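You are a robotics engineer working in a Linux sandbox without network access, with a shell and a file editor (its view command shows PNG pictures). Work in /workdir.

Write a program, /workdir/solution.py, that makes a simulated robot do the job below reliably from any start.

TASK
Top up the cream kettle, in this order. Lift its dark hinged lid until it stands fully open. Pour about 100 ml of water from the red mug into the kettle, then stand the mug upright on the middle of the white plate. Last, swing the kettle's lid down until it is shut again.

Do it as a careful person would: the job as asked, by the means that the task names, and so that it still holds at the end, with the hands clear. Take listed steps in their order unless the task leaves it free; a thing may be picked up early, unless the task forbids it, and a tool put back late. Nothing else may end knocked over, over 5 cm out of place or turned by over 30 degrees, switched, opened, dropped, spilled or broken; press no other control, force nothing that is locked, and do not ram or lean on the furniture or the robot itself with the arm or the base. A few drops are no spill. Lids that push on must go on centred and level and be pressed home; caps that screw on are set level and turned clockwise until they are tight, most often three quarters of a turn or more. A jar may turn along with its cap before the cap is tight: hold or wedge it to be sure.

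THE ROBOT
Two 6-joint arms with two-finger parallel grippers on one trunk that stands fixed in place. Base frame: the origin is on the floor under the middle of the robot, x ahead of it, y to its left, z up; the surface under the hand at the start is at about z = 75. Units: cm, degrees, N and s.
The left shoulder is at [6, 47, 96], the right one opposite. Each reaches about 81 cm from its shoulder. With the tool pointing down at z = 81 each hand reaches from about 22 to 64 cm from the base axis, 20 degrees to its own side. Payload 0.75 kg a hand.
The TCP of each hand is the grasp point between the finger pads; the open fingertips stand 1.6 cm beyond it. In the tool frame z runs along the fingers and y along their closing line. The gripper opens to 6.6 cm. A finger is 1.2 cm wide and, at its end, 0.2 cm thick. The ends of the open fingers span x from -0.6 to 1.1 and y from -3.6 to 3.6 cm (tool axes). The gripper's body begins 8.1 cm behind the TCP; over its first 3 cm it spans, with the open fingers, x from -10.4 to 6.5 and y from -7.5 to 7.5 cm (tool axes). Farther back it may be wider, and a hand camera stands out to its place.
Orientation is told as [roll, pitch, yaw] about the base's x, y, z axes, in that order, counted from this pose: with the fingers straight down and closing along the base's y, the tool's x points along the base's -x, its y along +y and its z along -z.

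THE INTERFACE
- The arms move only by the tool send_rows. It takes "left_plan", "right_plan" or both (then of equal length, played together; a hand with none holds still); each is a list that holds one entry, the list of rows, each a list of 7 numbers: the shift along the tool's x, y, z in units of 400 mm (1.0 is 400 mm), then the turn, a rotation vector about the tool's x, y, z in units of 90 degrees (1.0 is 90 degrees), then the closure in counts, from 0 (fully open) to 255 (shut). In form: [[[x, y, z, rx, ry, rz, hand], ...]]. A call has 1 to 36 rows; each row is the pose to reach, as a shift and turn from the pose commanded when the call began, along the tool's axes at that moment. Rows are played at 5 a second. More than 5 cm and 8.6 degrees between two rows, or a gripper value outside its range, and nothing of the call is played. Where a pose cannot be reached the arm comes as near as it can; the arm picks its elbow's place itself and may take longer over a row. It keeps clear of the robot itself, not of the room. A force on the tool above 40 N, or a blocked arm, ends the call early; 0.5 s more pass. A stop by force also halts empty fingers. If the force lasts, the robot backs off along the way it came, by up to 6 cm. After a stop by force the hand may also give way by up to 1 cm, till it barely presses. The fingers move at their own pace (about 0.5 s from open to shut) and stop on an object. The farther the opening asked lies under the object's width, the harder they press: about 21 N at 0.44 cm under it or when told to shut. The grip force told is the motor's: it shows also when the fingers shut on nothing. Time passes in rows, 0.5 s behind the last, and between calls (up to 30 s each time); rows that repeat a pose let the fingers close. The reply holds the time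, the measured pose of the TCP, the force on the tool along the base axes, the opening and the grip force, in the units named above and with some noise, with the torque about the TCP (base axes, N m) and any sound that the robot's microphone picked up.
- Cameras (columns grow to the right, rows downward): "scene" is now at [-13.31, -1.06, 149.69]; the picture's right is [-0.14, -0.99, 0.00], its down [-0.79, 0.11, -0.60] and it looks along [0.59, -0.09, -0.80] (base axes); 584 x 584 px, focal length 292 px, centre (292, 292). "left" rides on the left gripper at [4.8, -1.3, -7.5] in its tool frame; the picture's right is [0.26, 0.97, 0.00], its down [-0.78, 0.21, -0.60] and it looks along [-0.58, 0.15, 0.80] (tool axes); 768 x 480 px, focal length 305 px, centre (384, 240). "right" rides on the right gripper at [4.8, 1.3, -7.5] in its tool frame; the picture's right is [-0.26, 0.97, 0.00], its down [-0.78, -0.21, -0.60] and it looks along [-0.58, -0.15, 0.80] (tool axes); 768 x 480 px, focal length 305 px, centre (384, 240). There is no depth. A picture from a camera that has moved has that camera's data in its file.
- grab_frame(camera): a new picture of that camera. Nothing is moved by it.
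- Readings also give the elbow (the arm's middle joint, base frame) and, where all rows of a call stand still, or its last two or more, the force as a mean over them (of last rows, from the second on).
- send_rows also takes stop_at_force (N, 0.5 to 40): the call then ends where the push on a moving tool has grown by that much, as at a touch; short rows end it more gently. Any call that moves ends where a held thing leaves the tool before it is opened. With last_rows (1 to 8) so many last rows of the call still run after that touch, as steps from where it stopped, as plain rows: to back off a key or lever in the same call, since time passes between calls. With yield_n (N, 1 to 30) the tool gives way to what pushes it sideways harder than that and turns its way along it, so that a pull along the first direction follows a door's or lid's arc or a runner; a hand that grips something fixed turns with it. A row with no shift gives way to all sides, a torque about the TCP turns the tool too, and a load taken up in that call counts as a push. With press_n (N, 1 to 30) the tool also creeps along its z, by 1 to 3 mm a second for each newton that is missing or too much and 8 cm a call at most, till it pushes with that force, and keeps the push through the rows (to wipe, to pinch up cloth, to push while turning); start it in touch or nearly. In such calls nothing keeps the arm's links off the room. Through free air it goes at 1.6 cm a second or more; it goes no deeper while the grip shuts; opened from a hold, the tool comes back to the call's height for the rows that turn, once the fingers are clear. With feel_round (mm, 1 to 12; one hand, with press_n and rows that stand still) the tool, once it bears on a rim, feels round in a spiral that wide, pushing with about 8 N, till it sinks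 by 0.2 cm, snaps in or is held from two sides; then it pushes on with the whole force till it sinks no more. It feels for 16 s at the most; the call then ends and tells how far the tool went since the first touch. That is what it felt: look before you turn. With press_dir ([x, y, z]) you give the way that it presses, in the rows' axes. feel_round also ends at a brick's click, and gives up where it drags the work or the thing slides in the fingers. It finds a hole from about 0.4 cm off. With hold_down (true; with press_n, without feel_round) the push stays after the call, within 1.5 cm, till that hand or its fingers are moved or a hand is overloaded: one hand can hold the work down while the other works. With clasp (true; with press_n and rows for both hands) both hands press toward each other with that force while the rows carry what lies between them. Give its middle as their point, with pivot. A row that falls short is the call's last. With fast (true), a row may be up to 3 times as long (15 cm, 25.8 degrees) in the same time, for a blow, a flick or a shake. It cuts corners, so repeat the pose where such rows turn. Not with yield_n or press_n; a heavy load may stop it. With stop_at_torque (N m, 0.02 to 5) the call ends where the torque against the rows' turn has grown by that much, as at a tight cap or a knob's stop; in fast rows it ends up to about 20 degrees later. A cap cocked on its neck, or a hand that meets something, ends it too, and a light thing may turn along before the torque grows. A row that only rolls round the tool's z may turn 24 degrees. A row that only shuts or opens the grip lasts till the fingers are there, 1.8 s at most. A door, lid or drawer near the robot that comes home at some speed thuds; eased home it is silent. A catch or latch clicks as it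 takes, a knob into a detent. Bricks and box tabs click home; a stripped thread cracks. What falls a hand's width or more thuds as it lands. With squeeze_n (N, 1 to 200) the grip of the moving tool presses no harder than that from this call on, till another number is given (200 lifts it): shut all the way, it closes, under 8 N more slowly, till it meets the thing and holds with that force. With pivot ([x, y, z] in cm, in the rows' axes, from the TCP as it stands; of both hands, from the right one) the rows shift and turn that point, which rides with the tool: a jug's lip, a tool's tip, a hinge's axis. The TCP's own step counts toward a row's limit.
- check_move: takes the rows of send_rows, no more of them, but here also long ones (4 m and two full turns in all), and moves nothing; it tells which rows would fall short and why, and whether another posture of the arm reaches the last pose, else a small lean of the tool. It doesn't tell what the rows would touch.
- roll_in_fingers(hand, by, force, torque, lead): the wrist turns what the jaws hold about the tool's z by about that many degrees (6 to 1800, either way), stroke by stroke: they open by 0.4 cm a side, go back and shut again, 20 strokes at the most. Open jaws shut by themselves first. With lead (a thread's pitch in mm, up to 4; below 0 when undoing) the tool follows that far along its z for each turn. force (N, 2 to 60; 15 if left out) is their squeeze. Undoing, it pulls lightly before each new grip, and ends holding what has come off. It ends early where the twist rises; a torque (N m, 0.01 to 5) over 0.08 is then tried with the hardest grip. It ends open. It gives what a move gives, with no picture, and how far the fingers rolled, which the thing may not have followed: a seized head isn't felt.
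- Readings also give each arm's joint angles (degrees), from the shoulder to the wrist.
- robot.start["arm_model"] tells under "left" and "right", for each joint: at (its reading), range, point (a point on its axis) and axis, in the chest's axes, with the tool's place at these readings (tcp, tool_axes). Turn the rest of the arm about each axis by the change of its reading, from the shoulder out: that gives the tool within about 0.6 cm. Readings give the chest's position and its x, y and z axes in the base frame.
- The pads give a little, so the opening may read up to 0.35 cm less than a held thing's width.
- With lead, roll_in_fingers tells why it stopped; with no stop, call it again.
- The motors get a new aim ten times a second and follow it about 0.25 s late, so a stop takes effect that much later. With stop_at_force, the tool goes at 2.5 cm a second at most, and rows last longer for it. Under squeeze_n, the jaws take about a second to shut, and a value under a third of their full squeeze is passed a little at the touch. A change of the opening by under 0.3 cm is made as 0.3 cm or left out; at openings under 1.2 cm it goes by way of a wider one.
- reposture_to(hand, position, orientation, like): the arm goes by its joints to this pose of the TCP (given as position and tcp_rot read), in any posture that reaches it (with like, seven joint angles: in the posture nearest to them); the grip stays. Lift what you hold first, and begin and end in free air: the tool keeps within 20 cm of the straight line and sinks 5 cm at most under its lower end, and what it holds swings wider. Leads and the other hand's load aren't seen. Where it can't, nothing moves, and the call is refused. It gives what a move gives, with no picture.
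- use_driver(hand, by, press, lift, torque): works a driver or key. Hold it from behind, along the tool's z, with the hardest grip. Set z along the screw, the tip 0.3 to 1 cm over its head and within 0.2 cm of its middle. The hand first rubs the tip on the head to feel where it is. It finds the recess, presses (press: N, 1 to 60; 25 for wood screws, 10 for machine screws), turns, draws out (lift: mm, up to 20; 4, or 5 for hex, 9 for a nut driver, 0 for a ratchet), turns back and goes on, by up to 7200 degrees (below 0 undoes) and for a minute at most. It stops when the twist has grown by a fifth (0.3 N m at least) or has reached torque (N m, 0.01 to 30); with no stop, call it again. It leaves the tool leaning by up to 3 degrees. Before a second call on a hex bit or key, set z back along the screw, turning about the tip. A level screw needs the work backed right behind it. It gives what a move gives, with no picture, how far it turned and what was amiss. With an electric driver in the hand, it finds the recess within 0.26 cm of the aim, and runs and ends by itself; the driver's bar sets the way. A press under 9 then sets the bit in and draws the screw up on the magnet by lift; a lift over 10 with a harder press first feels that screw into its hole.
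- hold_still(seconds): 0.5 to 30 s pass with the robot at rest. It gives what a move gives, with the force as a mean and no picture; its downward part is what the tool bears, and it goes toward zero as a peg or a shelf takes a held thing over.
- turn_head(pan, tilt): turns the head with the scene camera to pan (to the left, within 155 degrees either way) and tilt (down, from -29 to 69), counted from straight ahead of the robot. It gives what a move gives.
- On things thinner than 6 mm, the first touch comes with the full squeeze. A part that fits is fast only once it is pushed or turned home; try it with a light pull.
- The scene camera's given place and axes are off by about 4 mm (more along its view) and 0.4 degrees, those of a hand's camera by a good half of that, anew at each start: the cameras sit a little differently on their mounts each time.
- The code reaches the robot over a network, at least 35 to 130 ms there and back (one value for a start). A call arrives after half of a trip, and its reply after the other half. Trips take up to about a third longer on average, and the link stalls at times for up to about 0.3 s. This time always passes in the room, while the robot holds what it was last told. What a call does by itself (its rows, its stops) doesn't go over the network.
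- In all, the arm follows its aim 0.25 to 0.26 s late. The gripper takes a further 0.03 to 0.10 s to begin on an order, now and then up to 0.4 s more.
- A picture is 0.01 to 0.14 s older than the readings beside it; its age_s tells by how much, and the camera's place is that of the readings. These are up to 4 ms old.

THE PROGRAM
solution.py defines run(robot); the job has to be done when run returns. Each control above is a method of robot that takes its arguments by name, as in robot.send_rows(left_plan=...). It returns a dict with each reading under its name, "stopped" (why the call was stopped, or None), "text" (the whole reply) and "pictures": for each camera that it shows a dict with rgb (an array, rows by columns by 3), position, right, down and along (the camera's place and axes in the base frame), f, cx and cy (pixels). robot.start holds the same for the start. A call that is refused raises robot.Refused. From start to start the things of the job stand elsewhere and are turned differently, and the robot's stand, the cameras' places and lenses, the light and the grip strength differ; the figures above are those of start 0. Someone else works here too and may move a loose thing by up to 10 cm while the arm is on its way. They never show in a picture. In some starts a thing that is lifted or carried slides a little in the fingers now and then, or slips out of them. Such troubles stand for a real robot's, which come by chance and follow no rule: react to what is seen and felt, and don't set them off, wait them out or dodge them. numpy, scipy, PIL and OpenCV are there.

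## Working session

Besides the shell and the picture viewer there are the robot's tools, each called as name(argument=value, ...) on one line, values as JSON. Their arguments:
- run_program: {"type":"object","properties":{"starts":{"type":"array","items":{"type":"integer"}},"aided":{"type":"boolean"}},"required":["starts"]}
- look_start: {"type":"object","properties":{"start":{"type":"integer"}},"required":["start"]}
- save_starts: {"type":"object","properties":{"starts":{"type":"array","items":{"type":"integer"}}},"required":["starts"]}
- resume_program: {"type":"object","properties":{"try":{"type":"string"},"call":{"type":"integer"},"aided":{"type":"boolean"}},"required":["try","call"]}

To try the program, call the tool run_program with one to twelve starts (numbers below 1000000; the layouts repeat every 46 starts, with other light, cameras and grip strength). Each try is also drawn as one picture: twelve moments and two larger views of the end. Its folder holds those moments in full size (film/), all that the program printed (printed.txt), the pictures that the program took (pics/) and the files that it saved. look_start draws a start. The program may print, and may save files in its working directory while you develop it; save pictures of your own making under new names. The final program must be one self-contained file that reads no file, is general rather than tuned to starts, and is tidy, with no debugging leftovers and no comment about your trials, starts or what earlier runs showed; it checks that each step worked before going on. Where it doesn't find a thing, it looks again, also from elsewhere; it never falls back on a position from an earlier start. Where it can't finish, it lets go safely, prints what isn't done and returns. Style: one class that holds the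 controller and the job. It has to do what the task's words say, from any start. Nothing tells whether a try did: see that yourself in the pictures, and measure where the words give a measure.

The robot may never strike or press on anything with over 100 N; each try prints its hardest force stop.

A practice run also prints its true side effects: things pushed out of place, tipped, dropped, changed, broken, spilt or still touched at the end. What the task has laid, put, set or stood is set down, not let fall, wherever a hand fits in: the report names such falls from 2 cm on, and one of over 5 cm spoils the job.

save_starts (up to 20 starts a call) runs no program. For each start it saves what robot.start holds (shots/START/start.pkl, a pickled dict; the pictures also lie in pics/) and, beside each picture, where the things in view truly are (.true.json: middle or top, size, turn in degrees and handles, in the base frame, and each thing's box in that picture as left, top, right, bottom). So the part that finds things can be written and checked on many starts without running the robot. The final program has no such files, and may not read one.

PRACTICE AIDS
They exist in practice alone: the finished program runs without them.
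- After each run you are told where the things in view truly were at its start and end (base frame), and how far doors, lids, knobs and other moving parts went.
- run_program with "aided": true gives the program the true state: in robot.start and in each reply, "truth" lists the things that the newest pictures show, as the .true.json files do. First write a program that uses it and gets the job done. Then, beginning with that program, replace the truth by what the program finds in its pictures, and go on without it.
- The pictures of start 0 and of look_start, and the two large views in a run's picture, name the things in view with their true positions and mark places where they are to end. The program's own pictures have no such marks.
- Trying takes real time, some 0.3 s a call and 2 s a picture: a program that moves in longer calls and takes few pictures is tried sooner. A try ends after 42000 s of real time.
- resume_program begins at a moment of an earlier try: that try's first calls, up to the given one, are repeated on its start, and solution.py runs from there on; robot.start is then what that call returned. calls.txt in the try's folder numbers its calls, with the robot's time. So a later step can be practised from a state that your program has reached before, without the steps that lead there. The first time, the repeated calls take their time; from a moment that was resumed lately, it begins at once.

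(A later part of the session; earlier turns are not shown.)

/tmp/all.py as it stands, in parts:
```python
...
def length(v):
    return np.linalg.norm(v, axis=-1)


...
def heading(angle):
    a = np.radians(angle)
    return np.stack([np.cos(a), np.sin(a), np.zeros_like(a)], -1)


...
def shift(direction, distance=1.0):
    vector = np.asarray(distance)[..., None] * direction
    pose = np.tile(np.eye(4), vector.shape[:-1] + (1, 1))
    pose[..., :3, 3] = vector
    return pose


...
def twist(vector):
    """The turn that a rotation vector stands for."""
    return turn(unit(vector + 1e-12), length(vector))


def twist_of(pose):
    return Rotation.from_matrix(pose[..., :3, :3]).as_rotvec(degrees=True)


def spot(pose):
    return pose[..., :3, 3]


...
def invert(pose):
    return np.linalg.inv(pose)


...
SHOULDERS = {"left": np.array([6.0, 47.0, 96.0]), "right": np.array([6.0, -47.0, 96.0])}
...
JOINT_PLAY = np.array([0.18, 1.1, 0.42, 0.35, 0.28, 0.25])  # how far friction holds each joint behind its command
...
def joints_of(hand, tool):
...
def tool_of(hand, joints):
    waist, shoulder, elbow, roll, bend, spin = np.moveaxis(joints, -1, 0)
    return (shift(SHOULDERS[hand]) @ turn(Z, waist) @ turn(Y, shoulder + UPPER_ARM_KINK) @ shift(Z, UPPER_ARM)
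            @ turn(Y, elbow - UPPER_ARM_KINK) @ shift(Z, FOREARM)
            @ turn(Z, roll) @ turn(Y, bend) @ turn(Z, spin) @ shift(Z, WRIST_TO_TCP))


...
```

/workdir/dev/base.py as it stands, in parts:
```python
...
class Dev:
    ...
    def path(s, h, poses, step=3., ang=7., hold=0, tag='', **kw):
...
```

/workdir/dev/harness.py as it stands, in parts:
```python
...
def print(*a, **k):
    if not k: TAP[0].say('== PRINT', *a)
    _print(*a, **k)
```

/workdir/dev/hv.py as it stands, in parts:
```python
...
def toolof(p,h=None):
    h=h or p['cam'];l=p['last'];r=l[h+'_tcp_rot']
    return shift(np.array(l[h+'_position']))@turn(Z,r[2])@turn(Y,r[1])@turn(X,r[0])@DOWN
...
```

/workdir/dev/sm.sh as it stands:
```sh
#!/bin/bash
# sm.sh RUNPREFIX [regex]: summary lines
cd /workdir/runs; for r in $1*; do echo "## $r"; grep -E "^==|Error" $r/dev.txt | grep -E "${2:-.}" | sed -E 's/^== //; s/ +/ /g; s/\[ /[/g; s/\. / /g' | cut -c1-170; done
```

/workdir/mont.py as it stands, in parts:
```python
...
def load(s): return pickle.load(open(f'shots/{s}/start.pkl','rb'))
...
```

run_program(starts=[46,47,50,52,54,58,60,62,68,70], aided=true)

```text
start 46: the program ran to its end; ended at 565 s after 198 calls; force stops 0; side effects: none; picture: runs/037_start46/film.png
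truly, at the start (base frame, cm): kettle lid middle [41.9, 14.1, 94.9], turned to -0.0 degrees (shut 0.0, open 82.0); mug middle [26.6, -8.6, 79.7], turned -177.0 degrees; kettle middle [43.5, 16.5, 84.8], turned 58.0 degrees; side plate middle [30.5, -35.9, 76.1], turned 103.0 degrees
truly, at the end (base frame, cm): kettle lid middle [42.2, 14.8, 94.9], turned to -0.0 degrees (shut 0.0, open 82.0); mug middle [28.6, -36.4, 80.2], turned -161.0 degrees; kettle middle [43.8, 17.1, 84.8], turned 56.0 degrees; side plate middle [30.5, -35.9, 76.1], turned 103.0 degrees; lid middle [52.0, 37.0, 85.3], turned -80.0 degrees; teaspoon middle [30.0, 65.0, 75.7], turned -90.0 degrees; dial middle [50.0, 74.5, 79.8], turned to 0.0 degrees (shut 0.0, open 355.0); choc spread jar middle [52.0, 37.0, 80.5], turned -80.0 degrees; kitchen timer middle [50.0, 74.5, 76.7], turned -75.0 degrees
truly, parts that move: kettle lid turns from 0 (shut) to 82 (open) degrees: -0 at the start, -0 to 82 on the way, -0 at the end; dial turns from 0 (shut) to 355 (open) degrees: 0 at the start, 0 to 0 on the way, 0 at the end; kettle switch turns from 0 (shut) to 14 (open) degrees: -0 at the start, -0 to -0 on the way, 0 at the end
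poured about 96 ml
done

start 47: the program ran to its end; ended at 511 s after 190 calls; force stops 0; side effects: none; picture: runs/037_start47/film.png
truly, at the start (base frame, cm): kettle lid middle [44.7, 11.1, 94.9], turned to -0.0 degrees (shut 0.0, open 82.0); mug middle [33.0, -14.5, 79.7], turned -7.0 degrees; kettle middle [47.1, 9.6, 84.8], turned -30.0 degrees; side plate middle [33.6, -40.1, 76.1], turned -79.0 degrees; kettle switch middle [44.3, 0.1, 77.2], turned to -0.0 degrees (shut 0.0, open 14.0)
truly, at the end (base frame, cm): kettle lid middle [44.7, 11.1, 94.9], turned to -0.0 degrees (shut 0.0, open 82.0); mug middle [35.2, -41.1, 80.2], turned -24.0 degrees; kettle middle [47.1, 9.6, 84.8], turned -30.0 degrees; side plate middle [33.6, -40.1, 76.1], turned -79.0 degrees; teaspoon middle [35.0, 60.0, 75.7], turned -90.0 degrees; dial middle [55.0, 69.5, 79.8], turned to 0.0 degrees (shut 0.0, open 355.0); lid middle [57.0, 32.0, 85.3], turned -80.0 degrees; kitchen timer middle [55.0, 69.5, 76.7], turned -75.0 degrees
truly, parts that move: kettle lid turns from 0 (shut) to 82 (open) degrees: -0 at the start, -0 to 82 on the way, -0 at the end; kettle switch turns from 0 (shut) to 14 (open) degrees: -0 at the start, -0 to -0 on the way, 0 at the end; dial turns from 0 (shut) to 355 (open) degrees: 0 at the start, 0 to 0 on the way, 0 at the end; kitchen scale tare button slides from 0 (shut) to 2 (open) mm: -0 at the start, -0 to -0 on the way, -0 at the end
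poured about 95 ml
done

start 50: the program ran to its end; ended at 717 s after 245 calls; force stops 0; side effects: none; picture: runs/037_start50/film.png
truly, at the start (base frame, cm): kettle lid middle [60.3, 23.7, 94.9], turned to -0.0 degrees (shut 0.0, open 82.0); mug middle [39.9, -8.9, 79.7], turned -147.0 degrees; kettle middle [60.6, 26.5, 84.8], turned 85.0 degrees; side plate middle [36.4, -31.3, 76.1], turned 162.0 degrees; teaspoon middle [40.0, 75.0, 75.7], turned -90.0 degrees
truly, at the end (base frame, cm): kettle lid middle [59.9, 24.0, 94.9], turned to -0.0 degrees (shut 0.0, open 82.0); mug middle [35.3, -32.9, 80.2], turned -124.0 degrees; kettle middle [60.1, 26.8, 84.8], turned 85.0 degrees; side plate middle [36.4, -31.3, 76.1], turned 162.0 degrees; lid middle [62.0, 47.0, 85.3], turned -80.0 degrees; teaspoon middle [40.0, 75.0, 75.7], turned -90.0 degrees
truly, parts that move: kettle lid turns from 0 (shut) to 82 (open) degrees: -0 at the start, -0 to 82 on the way, -0 at the end; kettle switch turns from 0 (shut) to 14 (open) degrees: -0 at the start, -0 to -0 on the way, 0 at the end; kitchen scale tare button slides from 0 (shut) to 2 (open) mm: -0 at the start, -0 to -0 on the way, -0 at the end
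poured about 97 ml
done

start 52: the program ran to its end; ended at 652 s after 215 calls; force stops 0; side effects: none; picture: runs/037_start52/film.png
truly, at the start (base frame, cm): kettle lid middle [54.1, 28.7, 94.9], turned to -0.0 degrees (shut 0.0, open 82.0); mug middle [31.4, 3.4, 79.7], turned -165.0 degrees; kettle middle [53.7, 31.5, 84.8], turned 99.0 degrees; side plate middle [32.7, -21.6, 76.1], turned -138.0 degrees
truly, at the end (base frame, cm): kettle lid middle [54.0, 28.7, 94.9], turned to -0.0 degrees (shut 0.0, open 82.0); mug middle [31.8, -20.3, 80.2], turned 126.0 degrees; kettle middle [53.6, 31.4, 84.8], turned 99.0 degrees; side plate middle [32.7, -21.6, 76.1], turned -138.0 degrees; lid middle [57.0, 52.0, 85.3], turned -80.0 degrees; choc spread jar middle [57.0, 52.0, 80.5], turned -80.0 degrees; teaspoon middle [35.0, 80.0, 75.7], turned -90.0 degrees
truly, parts that move: kettle lid turns from 0 (shut) to 82 (open) degrees: -0 at the start, -0 to 82 on the way, -0 at the end; kettle switch turns from 0 (shut) to 14 (open) degrees: -0 at the start, -0 to -0 on the way, 0 at the end
poured about 100 ml
done

start 54: the program ran to its end; ended at 692 s after 224 calls; force stops 0; side effects: none; picture: runs/037_start54/film.png
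truly, at the start (base frame, cm): kettle lid middle [45.8, 8.2, 94.9], turned to -0.0 degrees (shut 0.0, open 82.0); mug middle [25.5, -16.6, 79.7], turned -172.0 degrees; kettle middle [43.4, 6.8, 84.8], turned -150.0 degrees; side plate middle [29.1, -36.7, 76.1], turned 146.0 degrees; kettle switch middle [36.5, 14.0, 77.2], turned to -0.0 degrees (shut 0.0, open 14.0); lid middle [52.0, 32.0, 85.3], turned -80.0 degrees
truly, at the end (base frame, cm): kettle lid middle [45.6, 8.4, 94.9], turned to -0.0 degrees (shut 0.0, open 82.0); mug middle [28.1, -38.3, 80.2], turned -114.0 degrees; kettle middle [43.2, 7.1, 84.8], turned -151.0 degrees; side plate middle [29.1, -36.7, 76.1], turned 146.0 degrees; teaspoon middle [30.0, 60.0, 75.7], turned -90.0 degrees; dial middle [50.0, 69.5, 79.8], turned to 0.0 degrees (shut 0.0, open 355.0); lid middle [52.0, 32.0, 85.3], turned -80.0 degrees; kitchen timer middle [50.0, 69.5, 76.7], turned -75.0 degrees
truly, parts that move: kettle lid turns from 0 (shut) to 82 (open) degrees: -0 at the start, -0 to 82 on the way, -0 at the end; kettle switch turns from 0 (shut) to 14 (open) degrees: -0 at the start, -0 to -0 on the way, 0 at the end; dial turns from 0 (shut) to 355 (open) degrees: 0 at the start, 0 to 0 on the way, 0 at the end
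poured about 105 ml
done

start 58: the program ran to its end; ended at 852 s after 258 calls; force stops 6, the hardest at 40 N; side effects: none; picture: runs/037_start58/film.png
truly, at the start (base frame, cm): kettle lid middle [39.2, 13.7, 94.9], turned to -0.0 degrees (shut 0.0, open 82.0); mug middle [27.4, -14.4, 79.7], turned -121.0 degrees; kettle middle [38.9, 16.5, 84.8], turned 97.0 degrees; side plate middle [31.2, -34.2, 76.1], turned 93.0 degrees
truly, at the end (base frame, cm): kettle lid middle [38.7, 18.1, 100.5], turned to 76.1 degrees (shut 0.0, open 82.0); mug middle [27.6, -15.9, 79.7], turned -116.0 degrees; kettle middle [39.0, 16.5, 84.8], turned 98.0 degrees; side plate middle [31.2, -34.2, 76.1], turned 93.0 degrees; lid middle [52.0, 37.0, 85.3], turned -80.0 degrees; teaspoon middle [30.0, 65.0, 75.7], turned -90.0 degrees; dial middle [50.0, 74.5, 79.8], turned to 0.0 degrees (shut 0.0, open 355.0); choc spread jar middle [52.0, 37.0, 80.5], turned -80.0 degrees; kitchen timer middle [50.0, 74.5, 76.7], turned -75.0 degrees
truly, parts that move: kettle lid turns from 0 (shut) to 82 (open) degrees: -0 at the start, -0 to 82 on the way, 76.1 at the end; dial turns from 0 (shut) to 355 (open) degrees: 0 at the start, 0 to 0 on the way, 0 at the end; kitchen scale tare button slides from 0 (shut) to 2 (open) mm: -0 at the start, -0 to -0 on the way, -0 at the end; kettle switch turns from 0 (shut) to 14 (open) degrees: 0 at the start, 0 to 0 on the way, 0 at the end
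trouble: the left arm was stopped: stopped in row 6 (left hand): the force on the tool passed its limit at 40 N (the readings are from after the stop); the commanded pose is now the measured one
trouble: the left arm was stopped: stopped in row 9 (left hand): the force on the tool passed its limit at 40 N (the readings are from after the stop); the commanded pose is now the measured one
trouble: the left arm was stopped: stopped in row 4 (left hand): the force on the tool passed its limit at 40 N (the readings are from after the stop); the commanded pose is now the measured one
trouble: the left arm was stopped: stopped in row 6 (left hand): the force on the tool passed its limit at 40 N (the readings are from after the stop); the commanded pose is now the measured one
trouble: the left arm was stopped: stopped in row 6 (left hand): the force on the tool passed its limit at 40 N (the readings are from after the stop); the commanded pose is now the measured one
trouble: the left arm was stopped: stopped in row 5 (left hand): the force on the tool passed its limit at 40 N (the readings are from after the stop); the commanded pose is now the measured one
not done: pour the water, stand the mug on the plate, shut the lid

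start 60: the program ran to its end; ended at 705 s after 228 calls; force stops 0; side effects: none; picture: runs/037_start60/film.png
truly, at the start (base frame, cm): kettle lid middle [53.3, 25.5, 94.9], turned to -0.0 degrees (shut 0.0, open 82.0); mug middle [39.6, 4.6, 79.7], turned 73.0 degrees; kettle middle [53.7, 28.3, 84.8], turned 84.0 degrees; side plate middle [37.8, -29.5, 76.1], turned -140.0 degrees; teaspoon middle [40.0, 75.0, 75.7], turned -90.0 degrees
truly, at the end (base frame, cm): kettle lid middle [52.6, 25.8, 94.9], turned to -0.0 degrees (shut 0.0, open 82.0); mug middle [39.5, -29.8, 80.2], turned 5.0 degrees; kettle middle [52.7, 28.6, 84.8], turned 90.0 degrees; side plate middle [37.8, -29.5, 76.1], turned -140.0 degrees; lid middle [62.0, 47.0, 85.3], turned -80.0 degrees; teaspoon middle [40.0, 75.0, 75.7], turned -90.0 degrees
truly, parts that move: kettle lid turns from 0 (shut) to 82 (open) degrees: -0 at the start, -0 to 82 on the way, -0 at the end; kettle switch turns from 0 (shut) to 14 (open) degrees: -0 at the start, -0 to -0 on the way, 0 at the end; kitchen scale tare button slides from 0 (shut) to 2 (open) mm: -0 at the start, -0 to -0 on the way, -0 at the end
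poured about 99 ml
done

start 62: the program ran to its end; ended at 778 s after 253 calls; force stops 0; side effects: none; picture: runs/037_start62/film.png
truly, at the start (base frame, cm): kettle lid middle [56.2, 21.6, 94.9], turned to -0.0 degrees (shut 0.0, open 82.0); mug middle [32.5, -8.2, 79.7], turned 175.0 degrees; kettle middle [55.6, 18.8, 84.8], turned -102.0 degrees; side plate middle [34.0, -42.8, 76.1], turned 17.0 degrees; kettle switch middle [45.6, 18.4, 77.2], turned to -0.0 degrees (shut 0.0, open 14.0); lid middle [57.0, 37.0, 85.3], turned -80.0 degrees
truly, at the end (base frame, cm): kettle lid middle [56.2, 21.8, 94.9], turned to -0.0 degrees (shut 0.0, open 82.0); mug middle [31.9, -43.0, 80.2], turned -172.0 degrees; kettle middle [55.7, 19.0, 84.8], turned -99.0 degrees; side plate middle [34.0, -42.8, 76.1], turned 17.0 degrees; teaspoon middle [35.0, 65.0, 75.7], turned -90.0 degrees; lid middle [57.0, 37.0, 85.3], turned -80.0 degrees; dial middle [55.0, 74.5, 79.8], turned to 0.0 degrees (shut 0.0, open 355.0)
truly, parts that move: kettle lid turns from 0 (shut) to 82 (open) degrees: -0 at the start, -0 to 82 on the way, -0 at the end; kettle switch turns from 0 (shut) to 14 (open) degrees: -0 at the start, -0 to -0 on the way, 0 at the end; dial turns from 0 (shut) to 355 (open) degrees: 0 at the start, 0 to 0 on the way, 0 at the end; kitchen scale tare button slides from 0 (shut) to 2 (open) mm: -0 at the start, -0 to -0 on the way, -0 at the end
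poured about 100 ml
done

start 68: the program ran to its end; ended at 662 s after 213 calls; force stops 0; side effects: none; picture: runs/037_start68/film.png
truly, at the start (base frame, cm): kettle lid middle [46.6, 9.3, 94.9], turned to -0.0 degrees (shut 0.0, open 82.0); mug middle [30.3, -12.5, 79.7], turned -82.0 degrees; kettle middle [47.6, 11.9, 84.8], turned 69.0 degrees; side plate middle [31.3, -38.6, 76.1], turned -178.0 degrees; lid middle [52.0, 32.0, 85.3], turned -80.0 degrees
truly, at the end (base frame, cm): kettle lid middle [46.6, 9.7, 94.9], turned to -0.0 degrees (shut 0.0, open 82.0); mug middle [29.3, -39.3, 80.2], turned -148.0 degrees; kettle middle [47.5, 12.3, 84.8], turned 71.0 degrees; side plate middle [31.3, -38.6, 76.1], turned -178.0 degrees; teaspoon middle [30.0, 60.0, 75.7], turned -90.0 degrees; dial middle [50.0, 69.5, 79.8], turned to 0.0 degrees (shut 0.0, open 355.0); lid middle [52.0, 32.0, 85.3], turned -80.0 degrees; kitchen timer middle [50.0, 69.5, 76.7], turned -75.0 degrees
truly, parts that move: kettle lid turns from 0 (shut) to 82 (open) degrees: -0 at the start, -0 to 82 on the way, -0 at the end; dial turns from 0 (shut) to 355 (open) degrees: 0 at the start, 0 to 0 on the way, 0 at the end; kettle switch turns from 0 (shut) to 14 (open) degrees: 0 at the start, 0 to 0 on the way, 0 at the end; kitchen scale tare button slides from 0 (shut) to 2 (open) mm: -0 at the start, -0 to -0 on the way, -0 at the end
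trouble: the mug doesn't sit well in the fingers
poured about 93 ml
done

start 70: the program ran to its end; ended at 653 s after 208 calls; force stops 0; side effects: none; picture: runs/037_start70/film.png
truly, at the start (base frame, cm): kettle lid middle [54.5, 21.3, 94.9], turned to -0.0 degrees (shut 0.0, open 82.0); mug middle [32.6, -0.1, 79.7], turned -110.0 degrees; kettle middle [52.8, 19.0, 84.8], turned -124.0 degrees; side plate middle [32.4, -28.4, 76.1], turned 101.0 degrees; kettle switch middle [43.5, 22.5, 77.2], turned to -0.0 degrees (shut 0.0, open 14.0)
truly, at the end (base frame, cm): kettle lid middle [54.5, 21.4, 94.9], turned to -0.0 degrees (shut 0.0, open 82.0); mug middle [31.0, -29.1, 80.2], turned -154.0 degrees; kettle middle [52.9, 19.1, 84.8], turned -124.0 degrees; side plate middle [32.4, -28.4, 76.1], turned 101.0 degrees; lid middle [57.0, 42.0, 85.3], turned -80.0 degrees; teaspoon middle [35.0, 70.0, 75.7], turned -90.0 degrees; choc spread jar middle [57.0, 42.0, 80.5], turned -80.0 degrees
truly, parts that move: kettle lid turns from 0 (shut) to 82 (open) degrees: -0 at the start, -0 to 82 on the way, -0 at the end; kettle switch turns from 0 (shut) to 14 (open) degrees: -0 at the start, -0 to -0 on the way, 0 at the end; kitchen scale tare button slides from 0 (shut) to 2 (open) mm: -0 at the start, -0 to -0 on the way, -0 at the end; dial turns from 0 (shut) to 355 (open) degrees: 0 at the start, 0 to 0 on the way, 0 at the end
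poured about 95 ml
done
```

```bash
cd /workdir/dev; n=$(grep -n "PRINT trouble" ../runs/037_start58/dev.txt | head -1 | cut -d: -f1); sed -n "$((n-16)),$((n+3))p" ../runs/037_start58/dev.txt | cut -c1-200; ./sm.sh 037_start58 "plan pour|gauge|CAL"; grep -B1 "PRINT trouble" ../runs/037_start58/dev.txt | grep -E "^[0-9]" | cut -c1-170
```

```text
89 visit>travel>move l t 290.6 [26.4 -7.6 93.2] e [ 0.1 -0.1  0.4] F [  5 -20  -2] w 6.58 | lid 76.1 K [39.0,16.5,84.8] 98.0 0 M [27.4,-14.4,79.7] -121.0 0 
90 gauge>gauge>locate PIC 29 left
     sight mug [-0.25 -0.05 -0.27] [0.2 0.  5.7] share 0.85
== gauge 137 [5.02 4.84 4.98 5.1 ]
== plan pour 2.7
91 reach>travel>move l t 297.3 [ 25.  -11.5  90.2] e [ 0.2 -0.   1.1] F [-12  24  -2] w 3.18 | lid 76.1 K [39.0,16.5,84.8] 98.0 0 M [27.4,-14.4,79.7] -121.0 0 
92 pick_up>reach>locate PIC 30 left
     sight mug [-0.17 -0.13 -0.28] [ 0.4 -0.1  5.7] share 0.99
93 reach>settle>move l t 299.5 [ 24.8 -11.8  86.9] e [ 0.  -0.2  0.4] F [ 3 -5  5] w 3.18 | lid 76.1 K [39.0,16.5,84.8] 98.0 0 M [27.4,-14.4,79.7] -121.0 0 
94 reach>settle>move l t 301.5 [ 24.9 -11.7  83. ] e [0.2 0.  0.4] F [ 2 -5  6] w 3.18 | lid 76.1 K [39.0,16.5,84.8] 98.0 0 M [27.4,-14.4,79.7] -121.0 0 
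95 pick_up>pinch>grip l t 303.6 [ 25.  -11.6  82.8] e [0.2 0.1 0.2] F [ 0 -1  6] w 0.67 | lid 76.1 K [39.0,16.5,84.8] 98.0 0 M [27.8,-14.1,79.8] -113.0 0 
96 pour>pick_up>move l t 305.6 [ 24.8 -11.1  83.4] e [-0.1  0.5 -1.5] F [ -1  -1 -15] w 0.66 | lid 76.1 K [39.0,16.5,84.8] 98.0 0 M [27.6,-13.4,80.2] -113.0 3 
97 check_hold>see_hold>see_hold PIC 31 left
== hold -1.7 [-26.1   1. ] w 0.66 tilt 2.6 sh 0.93 3 err [ 0.2 -0.3 -0.4]
== plan pour 1.3 [ 80.  135.    3.5   0. ]
98 tip>travel>move l t 310.6 [ 25.8 -10.5  83.1] e [ -9.1  -2.5 -15.1] F [-5 12 -2] w 0.66 | lid 76.1 K [39.0,16.5,84.8] 98.0 0 M [28.7,-12.7,79.9] -109.0 4 {'stopped': 'stopped in row 6 (left hand): 
== PRINT trouble: the left arm was stopped: stopped in row 6 (left hand): the force on the tool passed its limit at 40 N (the readings are from after the stop); the commanded pose is now the measured 
99 bring_over>travel>move l t 313.5 [ 24.2 -10.8  85.3] e [ 0.7  1.1 -7.7] F [ 3 -6  2] w 0.66 | lid 76.1 K [39.0,16.5,84.8] 98.0 0 M [26.9,-13.0,81.9] -115.0 5 {'stopped': 'stopped in row 9 (left han
== PRINT trouble: the left arm was stopped: stopped in row 9 (left hand): the force on the tool passed its limit at 40 N (the readings are from after the stop); the commanded pose is now the measured 
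100 bring_over>travel>move l t 315.6 [ 24.9 -11.3  85.9] e [ 0.1  0.2 -0.6] F [  0  -2 -14] w 0.66 | lid 76.1 K [39.0,16.5,84.8] 98.0 0 M [27.4,-14.1,82.8] -120.0 1 
## 037_start58
CAL right [0.16 0.07 0.1 0.56 -0.62 -0.62] [-0.28 -0.15 0.45]
CAL left [0.35 0.53 -0.15 -1.58 0.29 0.28] [-0.11 -0.07 0.15]
plan pour 2.1 0 left
gauge 137 [5.02 4.84 4.98 5.1 ]
plan pour 2.7
plan pour 1.3 [80 135 3.5 0 ]
plan pour 2.3 0 left
gauge 134 [4.8 5.08 5.12 5.16]
plan pour 2.8
plan pour 1.5 [80 135 3.5 0 ]
plan pour 2.3 0 left
gauge 133 [5.16 4.94 5.12 5.12]
plan pour 2.7
plan pour 1.3 [80 150 3.5 0 ]
plan pour 2.2 0 left
gauge 137 [4.82 5.04 4.98 5.1 ]
plan pour 2.8
plan pour 1.4 [80 135 3.5 0 ]
plan pour 2.4 0 left
gauge 133 [5.14 4.98 5.08 5.14]
plan pour 2.8
plan pour 1.5 [80 135 3.5 0 ]
98 tip>travel>move l t 310.6 [ 25.8 -10.5  83.1] e [ -9.1  -2.5 -15.1] F [-5 12 -2] w 0.66 | lid 76.1 K [39.0,16.5,84.8] 98.0 0 M [28.7,-12.7,79.9] -109.0 4 {'stopped': '
99 bring_over>travel>move l t 313.5 [ 24.2 -10.8  85.3] e [ 0.7  1.1 -7.7] F [ 3 -6  2] w 0.66 | lid 76.1 K [39.0,16.5,84.8] 98.0 0 M [26.9,-13.0,81.9] -115.0 5 {'stopped
139 tip>travel>move l t 444.2 [ 25.1 -11.3  83. ] e [ -9.3  -6.  -16.2] F [-8 17 -3] w 0.7 | lid 76.1 K [39.0,16.5,84.8] 98.0 0 M [27.9,-13.5,80.0] -113.0 3 {'stopped': '
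178 tip>travel>move l t 579.2 [ 24.4 -11.8  84. ] e [-0.1  0.4 -7.2] F [ 3 -7  1] w 0.64 | lid 76.1 K [39.0,16.5,84.8] 98.0 0 M [27.1,-13.8,80.2] -116.0 4 {'stopped': 'st
212 tip>travel>move l t 698.6 [ 24.6 -11.2  83.6] e [-0.   0.6 -6.9] F [ 3 -5  1] w 0.7 | lid 76.1 K [39.0,16.5,84.8] 98.0 0 M [27.3,-13.3,80.5] -113.0 4 {'stopped': 'sto
249 tip>travel>move l t 827.9 [ 24.2 -12.3  82.9] e [  0.8  -0.7 -12.4] F [ 1 -1  1] w 0.7 | lid 76.1 K [39.0,16.5,84.8] 98.0 0 M [27.1,-14.4,79.8] -112.0 1 {'stopped': '
```

```bash
cd /workdir/dev; cat > q27.py <<'E'
import pickle,glob,sys,numpy as np
np.set_printoptions(precision=1,suppress=True,linewidth=200)
for f in sorted(glob.glob('/workdir/runs/0[23]*/log.pkl')):
    try: L=pickle.load(open(f,'rb'))
    except Exception: continue
    for n,(t,r) in enumerate(L):
        if n and r.get('stopped') and 'force' in r['stopped']:
            h='left' if 'left' in r['stopped'] else 'right'
            p=[x for _,x in L[:n] if h+'_joint angles' in x][-1]
            print(f.split('/')[-2],n,t,r['stopped'][8:18],np.array(p[h+'_joint angles'])[[1,3]],np.array(r[h+'_joint angles'])[[1,3,4,5]],r['job'].get('holder'))
E
python3 q27.py; python3 kl.py 037_start58 | cut -c1-170; grep -E "^(4[0-9]|5[0-9]) " ../runs/037_start58/dev.txt | grep -E "let_go" | cut -c1-140;  sed -n '/^98 /p' ../runs/037_start58/dev.txt | cut -c150-
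```

```text
021_start11 64 body>move in row 6 ( [63.7 39.9] [63.1 41.6 77.4 86. ] right
027_start34 256 shut_lid>move in row 5 ( [18.8 80.8] [19.3 81.9  6.9 56.9] None
027_start67 42 unlatch>let_go>grip in row 1 ( [43.5 54.3] [43.7 54.5  3.1 32.8] None
031_start48 201 carry>set_down>move in row 4 ( [  3.9 135.3] [  4.4 135.3  -1.9  30.2] right
037_start58 98 tip>travel>move in row 6 ( [48.8 60.3] [48.6 60.8 20.5 54.6] left
037_start58 99 bring_over>travel>move in row 9 ( [48.6 60.8] [48.6 56.  19.2 62.2] left
037_start58 139 tip>travel>move in row 4 ( [49.4 59.4] [49.4 60.2 22.4 53.9] left
037_start58 178 tip>travel>move in row 6 ( [48.8 60.1] [48.8 58.7 19.2 55.2] left
037_start58 212 tip>travel>move in row 6 ( [49.9 59.2] [49.9 57.  19.8 58.4] left
037_start58 249 tip>travel>move in row 5 ( [50.1 58.8] [50.  58.8 18.8 52.6] left
## 037_start58
35 open_lid>unlatch>grip r lid 13.3 K [39.4 13.7 98. ] 0 bel [-0.5  0.1 -0.4] -2 pad [-2.7 -0.2 -2.7] w 4.58 F [ 2 -1  7]  
66 ing_by_knob>pinch>grip l lid 2.9 K [39.4 13.7 98. ] 0 bel [-0.2 -0.5 -0.4] -2 pad [ 0.1  0.  -0.4] w 2.11 F [-4  6  0]  
68 lid>swing_by_knob>move l lid 45.5 K [39.4 13.7 98. ] 0 bel [-0.2 -0.5 -0.4] -2 pad [-0.   0.  -0.2] w 2.16 F [14 -9 -1]  
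69 lid>swing_by_knob>move l lid 82.0 K [39.4 13.9 98. ] 1 bel [-0.2 -0.7 -0.4] -2 pad [-0.2 -0.   0.6] w 2.14 F [ 2 -4 11]  
109.0 4 {'stopped': 'stopped in row 6 (left hand): the force on the tool passed its limit at 40 N (the readings are from after the stop); the commanded pose is now the measured one', 'stopped in row 6 (left hand)': 'the force on the tool passed its limit at 40 N (the readings are from after the stop); the commanded pose is now the measured one'}
```

```bash
cd /workdir/dev; cat > q28.py <<'E'
from hv import *
import pickle
np.set_printoptions(precision=2,suppress=True,linewidth=200)
def jac(h,q):
    T=tool_of(h,q);J=np.zeros((6,6))
    for i in range(6):
        d=np.zeros(6);d[i]=.01;T2=tool_of(h,q+d)
        J[:3,i]=(spot(T2)-spot(T))/100/np.radians(.01);J[3:,i]=twist_of(T2@invert(T))/.01
    return J
def rows(run):
    L=pickle.load(open(f'/workdir/runs/{run}/log.pkl','rb'));R=[]
    for n,(t,r) in enumerate(L[:-1]):
        if not n: continue
        h=[h for h in SHOULDERS if h+'_plan' in r['args']]
        if not h or r['stopped']: continue
        h=h[0];q=joints_of(h,toolof({'last':r},h));c=L[n+1][1]['job']['commanded'][h]
        tau=jac(h,q).T@np.r_[r[h+'_force'],r[h+'_moment']]
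        R.append(dict(n=n,t=t,h=h,q=q,lag=c-q,tau=tau,F=np.array(r[h+'_force']),held=bool(r['job']['holder']),reach=length((spot(tool_of(h,q)@shift(Z,-12))-SHOULDERS[h])[:2])))
    return R
if __name__=='__main__':
  for run in sorted(x.split('/')[-1] for x in glob.glob('/workdir/runs/03[17]*')):
    R=rows(run);s=run
    for h in SHOULDERS:
        A=[r for r in R if r['h']==h];lag=np.array([r['lag'] for r in A]);tau=np.array([r['tau'] for r in A])
        far=np.array([r['reach']>42 and 'travel' in r['t'] for r in A]);held=np.array([r['held'] for r in A])
        if h=='left': s+=' K %.2f %.2f'%tuple(np.polyfit(lag[:,i],tau[:,i],1)[0] for i in(1,2))
        for m in (far&~held,far&held):
            if m.sum()>1 and h=='left': s+=f' | {h[0]} t2 {tau[m,1].min():.1f} {tau[m,1].max():.1f} t3 {tau[m,2].min():.1f} {tau[m,2].max():.1f} t5 {np.abs(tau[m,4]).max():.1f} Fmax {max(length(r["F"]) for r,k in zip(A,m) if k):.0f}'
    print(s)
E
python3 q28.py; python3 - <<'E'
import sys;sys.path.insert(0,'/workdir/dev')
from q28 import *
for r in rows('037_start58'):
    if 82<=r['n']<=104: print(r['n'],r['t'][-18:],r['q'][1:3].round(0),'reach %.0f'%r['reach'],'lag',r['lag'][:3],'tau',r['tau'][[0,1,2,4]],r['F'].round(0),r['held'])
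E
```

```text
031_start25 K -1.37 -3.22 | l t2 -3.0 4.5 t3 -6.0 5.9 t5 5.0 Fmax 26 | l t2 -1.1 6.8 t3 -1.2 8.2 t5 6.4 Fmax 34
031_start29 K -1.46 -5.20 | l t2 -2.9 4.0 t3 -5.9 6.1 t5 5.1 Fmax 26 | l t2 1.8 7.0 t3 -4.3 8.6 t5 5.8 Fmax 31
031_start48 K -0.99 -4.74 | l t2 -2.8 4.7 t3 -5.9 7.3 t5 5.6 Fmax 30 | l t2 -0.8 6.8 t3 -1.4 9.0 t5 5.9 Fmax 32
031_start56 K -1.77 -4.10 | l t2 -2.9 4.8 t3 -6.2 6.9 t5 5.5 Fmax 27 | l t2 -0.8 7.8 t3 -3.8 8.3 t5 5.7 Fmax 28
031_start67 K -1.29 -6.65 | l t2 -3.4 5.0 t3 -6.0 7.8 t5 5.9 Fmax 32 | l t2 -1.8 7.2 t3 -2.4 9.4 t5 6.2 Fmax 32
031_start80 K -1.35 -5.26 | l t2 -2.5 4.1 t3 -6.7 6.6 t5 5.9 Fmax 28 | l t2 1.2 4.3 t3 -4.7 7.8 t5 5.6 Fmax 28
037_start46 K -1.12 -6.29 | l t2 -2.3 3.3 t3 -6.3 6.0 t5 5.0 Fmax 27 | l t2 0.1 4.3 t3 -5.9 7.8 t5 5.5 Fmax 30
037_start47 K -1.22 -5.85 | l t2 -2.2 4.3 t3 -5.9 7.3 t5 5.4 Fmax 30 | l t2 -0.0 7.6 t3 -0.6 9.4 t5 7.4 Fmax 38
037_start50 K -1.26 -5.51 | l t2 -2.8 4.7 t3 -6.4 7.4 t5 5.8 Fmax 27 | l t2 -0.9 7.1 t3 -5.4 9.1 t5 6.6 Fmax 31
037_start52 K -1.22 -6.60 | l t2 -2.8 4.1 t3 -6.2 6.5 t5 5.0 Fmax 25 | l t2 1.5 5.4 t3 -3.5 7.7 t5 5.8 Fmax 28
037_start54 K -1.54 -5.68 | l t2 -3.2 4.6 t3 -6.1 6.6 t5 5.6 Fmax 27 | l t2 -1.1 7.6 t3 -3.9 7.9 t5 5.6 Fmax 31
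037_start58 K -1.59 -2.86 | l t2 -3.4 4.4 t3 -6.8 7.0 t5 5.9 Fmax 29 | l t2 7.3 9.6 t3 0.7 5.5 t5 2.6 Fmax 24
037_start60 K -1.17 -5.56 | l t2 -2.6 3.8 t3 -4.2 5.7 t5 4.9 Fmax 23 | l t2 -1.2 6.8 t3 -4.6 7.4 t5 4.8 Fmax 28
037_start62 K -1.60 -5.68 | l t2 -3.7 4.8 t3 -5.6 5.9 t5 4.5 Fmax 24 | l t2 1.7 7.6 t3 -4.1 7.4 t5 5.0 Fmax 26
037_start68 K -1.95 -4.67 | l t2 -3.5 5.1 t3 -6.1 6.3 t5 5.2 Fmax 28 | l t2 2.1 8.7 t3 4.3 8.5 t5 5.1 Fmax 27
037_start70 K -1.15 -6.46 | l t2 -2.3 4.4 t3 -6.3 6.6 t5 5.3 Fmax 27 | l t2 1.4 6.9 t3 -5.5 9.4 t5 6.2 Fmax 33
82 visit>travel>move [32. 65.] reach 51 lag [ 0.11 -1.82 -0.07] tau [0.02 3.42 2.53 0.52] [-1.  2. -6.] False
83 visit>travel>move [35. 69.] reach 55 lag [ 0.1   0.54 -0.19] tau [-2.11  0.66  4.66  3.62] [-11.  16.  -0.] False
85 visit>travel>move [26. 92.] reach 51 lag [-0.25 -1.77  0.12] tau [-0.11  2.02 -3.91 -1.95] [  5. -20.  -4.] False
87 visit>travel>move [41. 56.] reach 56 lag [ 0.11  0.52 -0.23] tau [-3.14  2.3   6.46  5.07] [-15.  22.  -3.] False
89 visit>travel>move [31. 76.] reach 53 lag [-0.08 -1.9   0.28] tau [-1.23  0.92 -4.22 -3.24] [  5. -20.  -2.] False
91 reach>travel>move [44. 57.] reach 57 lag [ 0.15  0.72 -0.87] tau [-2.11  2.51  6.6   4.78] [-12.  24.  -2.] False
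93 reach>settle>move [46. 59.] reach 58 lag [-0.11  0.42  0.67] tau [ 0.58 -3.43 -2.93 -0.97] [ 3. -5.  5.] False
94 reach>settle>move [49. 61.] reach 57 lag [0.08 0.49 0.7 ] tau [-0.16 -3.7  -2.99 -0.85] [ 2. -5.  6.] False
95 pick_up>pinch>grip [49. 61.] reach 57 lag [-0.04  0.26  0.76] tau [ 0.1  -3.88 -2.25 -0.33] [ 0. -1.  6.] False
96 pour>pick_up>move [49. 60.] reach 57 lag [ 0.02 -3.46 -0.35] tau [-0.47  8.85  4.69  0.35] [ -1.  -1. -15.] True
100 g_over>travel>move [49. 56.] reach 58 lag [ 0.05 -2.75 -1.45] tau [-0.3   8.68  4.62  0.49] [  0.  -2. -14.] True
102 t_down>settle>move [49. 57.] reach 58 lag [-0.21  0.34 -0.47] tau [ 0.37 -0.4   0.49  0.73] [-0.  3.  2.] True
103 t_down>settle>move [50. 58.] reach 58 lag [-0.23  0.33 -0.51] tau [-0.42  0.57  1.57  1.11] [-3.  6.  0.] True
104 t_down>settle>move [50. 58.] reach 58 lag [-0.23  0.2  -1.37] tau [-1.25  5.57  8.48  5.09] [-10.  25.  -4.] True
```

```bash
cd /workdir/dev; cat > q29.py <<'E'
from q28 import *
import os
if os.path.exists('/tmp/R.pkl'): R=pickle.load(open('/tmp/R.pkl','rb'))
else:
    R=[dict(r,run=run) for run in sorted(x.split('/')[-1] for x in glob.glob('/workdir/runs/03[17]*')) for r in rows(run)]
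    for r in R: r['J']=jac(r['h'],r['q'])
    pickle.dump(R,open('/tmp/R.pkl','wb'))
A=[r for r in R if 'travel' in r['t'] or 'settle' in r['t']]
def fit(name,M,A):
    Xs=[];Ys=[]
    for r in A:
        m=M(r['J']);st=r['reach']/57
        Xs.append(np.column_stack([m*r['lag'],m[:,1]*st,m[:,2]*st,m[:,1]]));Ys.append(r['F'])
    Xs=np.vstack(Xs);Ys=np.concatenate(Ys);k=np.linalg.lstsq(Xs,Ys,rcond=None)[0]
    print(name,k,'rms %.2f'%np.std(Xs@k-Ys),'of %.1f'%Ys.std())
if __name__=='__main__':
    fit('pos',lambda J:np.linalg.pinv(J[:3].T),A)
    fit('pos3',lambda J:np.pad(np.linalg.pinv(J[:3,:3].T),((0,0),(0,3))),A)
    for d in(1e-4,.01,.03,.05,.1): fit('full%g'%d,lambda J:(np.linalg.inv(J@J.T+d*d*np.eye(6))@J)[:3],A)
E
python3 q29.py
```

```text
pos [-3.02 -2.35 -3.85 -4.26 -2.64 -0.   -1.66  0.31  0.78] rms 7.01 of 9.4
pos3 [-0.24 -2.04 -1.19  0.   -0.    0.   -1.85  0.98  1.36] rms 6.89 of 9.4
full0.0001 [-0.87 -2.12 -1.39 -0.41  1.19  0.8  -2.88  0.35  1.67] rms 5.88 of 9.4
full0.01 [-0.87 -2.14 -1.4  -0.41  1.19  0.81 -2.91  0.35  1.69] rms 5.88 of 9.4
full0.03 [-0.88 -2.24 -1.47 -0.44  1.19  0.84 -3.16  0.38  1.86] rms 5.89 of 9.4
full0.05 [-0.88 -2.42 -1.59 -0.48  1.19  0.86 -3.58  0.42  2.13] rms 5.93 of 9.4
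full0.1 [-0.83 -2.99 -2.06 -0.64  1.15  0.79 -4.88  0.61  2.97] rms 6.19 of 9.4
```

```bash
cd /workdir/dev; cat > q30.py <<'E'
from q29 import *
A=[]
for run in sorted({r['run'] for r in R}):
    L=pickle.load(open(f'/workdir/runs/{run}/log.pkl','rb'))
    for r in R:
        if r['run']!=run or not('travel' in r['t'] or 'aside' in r['t'] or 'settle' in r['t']): continue
        x=L[r['n']][1];h=r['h'];rw=np.array(x['args'][h+'_plan'][0]);T0=tool_of(h,x['job']['commanded'][h])
        Q=joints_of(h,np.array([T0]+[T0@shift(w[:3]*40)@twist(w[3:6]*90) for w in rw]))
        s=np.zeros(6)
        for d in np.diff(Q,axis=0): s=np.clip(s+d/JOINT_PLAY/1.1,-1,1)
        r['s']=s
        if (np.abs(s[1:3])>.97).all(): A.append(r)
print(len(A))
def fit(name,M,A):
    Xs=np.vstack([np.column_stack([M(r['J'])*r['s'],(M(r['J'])*r['s'])[:,1:3]*(r['reach']/57-1),Z]) for r in A]);Ys=np.concatenate([r['F'] for r in A])
    k=np.linalg.lstsq(Xs,Ys,rcond=None)[0];print(name,len(A),k,'rms %.2f'%np.std(Xs@k-Ys),'of %.1f'%Ys.std())
F=[r for r in A if not r['held']]
fit('pos',lambda J:np.linalg.pinv(J[:3].T),F)
fit('pos3',lambda J:np.pad(np.linalg.pinv(J[:3,:3].T),((0,0),(0,3))),F)
for d in(1e-4,.03,.06,.1): fit('full%g'%d,lambda J:(np.linalg.inv(J@J.T+d*d*np.eye(6))@J)[:3],F)
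fit('held',lambda J:(np.linalg.inv(J@J.T+.06**2*np.eye(6))@J)[:3],[r for r in A if r['held']])
for held in(0,1):
  for s2,s3 in((-1,1),(1,-1),(1,1),(-1,-1)):
    o=''
    for lo,hi in((40,52),(52,62),(62,75),(75,90),(90,110),(110,150)):
        B=[r for r in A if r['held']==held and r['s'][1]*s2>0 and r['s'][2]*s3>0 and lo<=r['q'][2]<hi]
        o+=' | %d: '%lo+('%4.0f±%.0f z%3.0f n%d'%(np.mean(v:=[r['F']@heading(r['q'][0]) for r in B]),np.std(v),np.mean([r['F'][2] for r in B]),len(B)) if B else '-')
    print(held,s2,s3,o)
E
python3 q30.py
```

```text
1813
pos 1563 [-0.45 -3.5  -5.26 -0.75  0.12  0.   -4.83 -3.87 -2.07] rms 4.39 of 9.4
pos3 1563 [-0.35 -2.75 -2.31  0.    0.    0.   -3.29  0.25 -2.37] rms 4.05 of 9.4
full0.0001 1563 [-0.26 -2.66 -1.46 -0.07 -0.37 -0.02 -1.12  0.55 -1.14] rms 2.16 of 9.4
full0.03 1563 [-0.26 -2.86 -1.63 -0.09 -0.38 -0.02 -1.55  0.26 -1.22] rms 2.12 of 9.4
full0.06 1563 [-0.28 -3.35 -2.12 -0.16 -0.4  -0.04 -2.56 -0.53 -1.42] rms 2.12 of 9.4
full0.1 1563 [-0.32 -4.1  -3.23 -0.29 -0.43 -0.06 -3.85 -2.26 -1.73] rms 2.39 of 9.4
held 250 [-0.26 -4.27 -1.95 -0.23 -0.35 -0.14 -3.87  0.34 -5.1 ] rms 2.91 of 11.0
0 -1 1  | 40:   32±0 z  3 n1 | 52:   25±4 z  1 n24 | 62:   22±4 z  1 n71 | 75:   17±4 z  3 n96 | 90:   16±2 z -2 n108 | 110:   14±2 z -4 n115
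0 1 -1  | 40:  -27±2 z -4 n28 | 52:  -22±4 z -4 n135 | 62:  -19±4 z -4 n154 | 75:  -15±3 z -5 n204 | 90:  -14±2 z -2 n143 | 110:  -12±2 z  1 n75
0 1 1  | 40:    2±5 z  5 n3 | 52:    4±3 z  5 n34 | 62:    3±5 z  5 n73 | 75:    2±3 z  5 n30 | 90:    2±2 z  6 n43 | 110:    2±2 z  6 n61
0 -1 -1  | 40:   -2±2 z -9 n4 | 52:    1±4 z -7 n27 | 62:    3±5 z -7 n38 | 75:    2±5 z -7 n34 | 90:    1±2 z -8 n31 | 110:    0±2 z -9 n31
1 -1 1  | 40: - | 52:   22±6 z  1 n6 | 62:   23±4 z -2 n19 | 75:   20±2 z -3 n22 | 90:   17±2 z -3 n11 | 110:   15±1 z -6 n17
1 1 -1  | 40:  -29±3 z-10 n11 | 52:  -23±4 z -9 n28 | 62:  -19±5 z -7 n23 | 75:  -17±4 z -7 n12 | 90:  -17±2 z -3 n4 | 110: -
1 1 1  | 40: - | 52:   -2±10 z  0 n10 | 62:    3±1 z  2 n8 | 75:    1±2 z  1 n6 | 90:    3±2 z  3 n3 | 110:    2±1 z  4 n15
1 -1 -1  | 40:    2±0 z-13 n1 | 52:    5±6 z-12 n19 | 62:    3±3 z-12 n15 | 75:    1±2 z-13 n11 | 90:    2±6 z-10 n2 | 110:    3±6 z-13 n3
```

```bash
cd /workdir/dev; cat > q31.py <<'E'
from q29 import *
def srun(Q):
    s=np.zeros(6);S=[]
    for d in np.diff(Q,axis=0): s=np.clip(s+d/JOINT_PLAY/1.1,-1,1);S.append(s)
    return S
def feat(h,q,s,held,J=None):
    J=jac(h,q) if J is None else J;M=np.linalg.inv(J.T)[:3];lev=np.abs(J[2,1:3])
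    return np.column_stack([M*s,(M*s)[:,1:3]*lev,(M*s)[:,1:3]*lev*held,Z,Z*held])
A=[];P=[]
for run in sorted({r['run'] for r in R}):
    L=pickle.load(open(f'/workdir/runs/{run}/log.pkl','rb'))
    for n,(t,x) in enumerate(L):
        h=[h for h in SHOULDERS if n and h+'_plan' in x['args']]
        if not h: continue
        h=h[0];rw=np.array(x['args'][h+'_plan'][0]);T0=tool_of(h,x['job']['commanded'][h])
        Q=joints_of(h,np.array([T0]+[T0@shift(w[:3]*40)@twist(w[3:6]*90) for w in rw]));S=srun(Q)
        P.append((run,n,t,h,Q[1:],S,bool(x['job']['holder']),x['stopped']))
        r=[r for r in R if r['run']==run and r['n']==n]
        if r and ('travel' in t or 'settle' in t or 'pick_up>move' in t) and (np.abs(S[-1][1:3])>.97).all(): A.append(dict(r[0],s=S[-1]))
Xs=np.vstack([feat(r['h'],r['q'],r['s'],r['held'],r['J']) for r in A]);Ys=np.concatenate([r['F'] for r in A]);k=np.linalg.lstsq(Xs,Ys,rcond=None)[0];print(k,np.std(Xs@k-Ys))
runs=np.repeat([r['run']+r['h'] for r in A],3)
for run in sorted({r['run'] for r in R}):
    o=run+' scale '+' '.join('%.2f'%((Xs@k)[m]@Ys[m]/((Xs@k)[m]**2).sum()) for m in (runs==run+'left',runs==run+'right'))
    for held in(0,1):
        B=[(length(feat(h,q,s,hd)@k),n,t[-20:-5],h[0],int(q[1]),int(q[2]),int(s[1])) for rn,n,t,h,Q,S,hd,st in P if rn==run and hd==held for q,s in list(zip(Q,S))[::2] if q[2]<80 and s[1]*s[2]<-.8]
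        if B: b=max(B);o+=' | %.0f %s'%(b[0],b[1:])
    print(o,'pick',[int(Q[0][2]) for rn,n,t,h,Q,S,hd,st in P if rn==run and 'pick_up>move' in t][:3])
E
python3 q31.py
```

```text
[-0.26 -1.86 -1.6  -0.09 -0.34 -0.02 -1.19  0.13 -0.81  0.76 -1.16 -4.06] 2.426118934344532
031_start25 scale 0.89 1.05 | 3935 (105, 'set_down>let_go', 'l', 66, 11, 1) | 73 (102, 'set_down>settle', 'l', 62, 27, 1) pick [60, 58, 55]
031_start29 scale 1.05 1.07 | 29 (131, 'visit>travel', 'r', 50, 50, 1) | 30 (87, 'tip>travel', 'l', 27, 51, 1) pick [76, 86]
031_start48 scale 1.02 0.98 | 33 (156, 'visit>travel', 'l', 47, 44, 0) | 30 (148, 'ing_over>travel', 'l', 48, 47, 1) pick [55, 84, 85]
031_start56 scale 0.95 1.00 | 42 (115, 'unlatch>let_go', 'l', 53, 38, 1) | 31 (262, 'pour>put_back', 'l', 29, 50, 1) pick [66, 70, 73]
031_start67 scale 1.06 0.96 | 37 (239, 'reach>travel', 'l', 40, 43, 1) | 42 (153, 'pour>put_back', 'l', 36, 39, 1) pick [72, 100, 69]
031_start80 scale 0.99 0.95 | 32 (102, 'reach>settle', 'l', 47, 46, -1) | 35 (169, 'tip>settle', 'l', 36, 44, 1) pick [67, 77]
037_start46 scale 0.98 1.08 | 29 (26, 'reach>travel', 'l', 28, 50, 1) | 30 (97, 'ing_over>travel', 'l', 34, 52, 1) pick [58, 94]
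037_start47 scale 1.00 1.11 | 49 (98, 'visit>travel', 'l', 53, 34, -1) | 53 (91, 'ing_over>travel', 'l', 56, 33, 1) pick [54, 92]
037_start50 scale 1.09 1.09 | 30 (37, 'unlatch>let_go', 'l', 41, 50, 1) | 29 (154, 'pour>put_back', 'l', 28, 53, 1) pick [78, 81, 63]
037_start52 scale 1.00 1.06 | 27 (199, 'visit>travel', 'l', 29, 55, 1) | 27 (97, 'pour>put_back', 'l', 28, 57, 1) pick [78, 63]
037_start54 scale 1.01 1.13 | 34 (1, 'stand_aside', 'l', 19, 43, -1) | 31 (131, 'tip>travel', 'l', 34, 46, 1) pick [104, 59, 97]
037_start58 scale 1.05 1.01 | 84 (3, 'stand_aside', 'r', 30, 24, -1) | 32 (252, 'set_down>settle', 'l', 52, 48, 1) pick [61, 59, 60]
037_start60 scale 0.94 1.07 | 28 (148, 'visit>travel', 'r', 50, 51, 1) | 31 (112, 'ing_over>travel', 'l', 29, 51, 1) pick [71, 63]
037_start62 scale 0.95 1.00 | 27 (45, '_by_knob>let_go', 'l', 53, 51, 1) | 34 (85, 'tip>travel', 'l', 12, 47, 1) pick [64, 72, 82]
037_start68 scale 0.98 1.13 | 33 (3, 'stand_aside', 'r', 16, 44, -1) | 26 (121, '_clear>put_back', 'l', 32, 59, 1) pick [69, 98]
037_start70 scale 1.09 1.01 | 36 (52, '_by_knob>let_go', 'l', 59, 41, 1) | 31 (96, 'tip>travel', 'l', 27, 51, 1) pick [65, 65]
```

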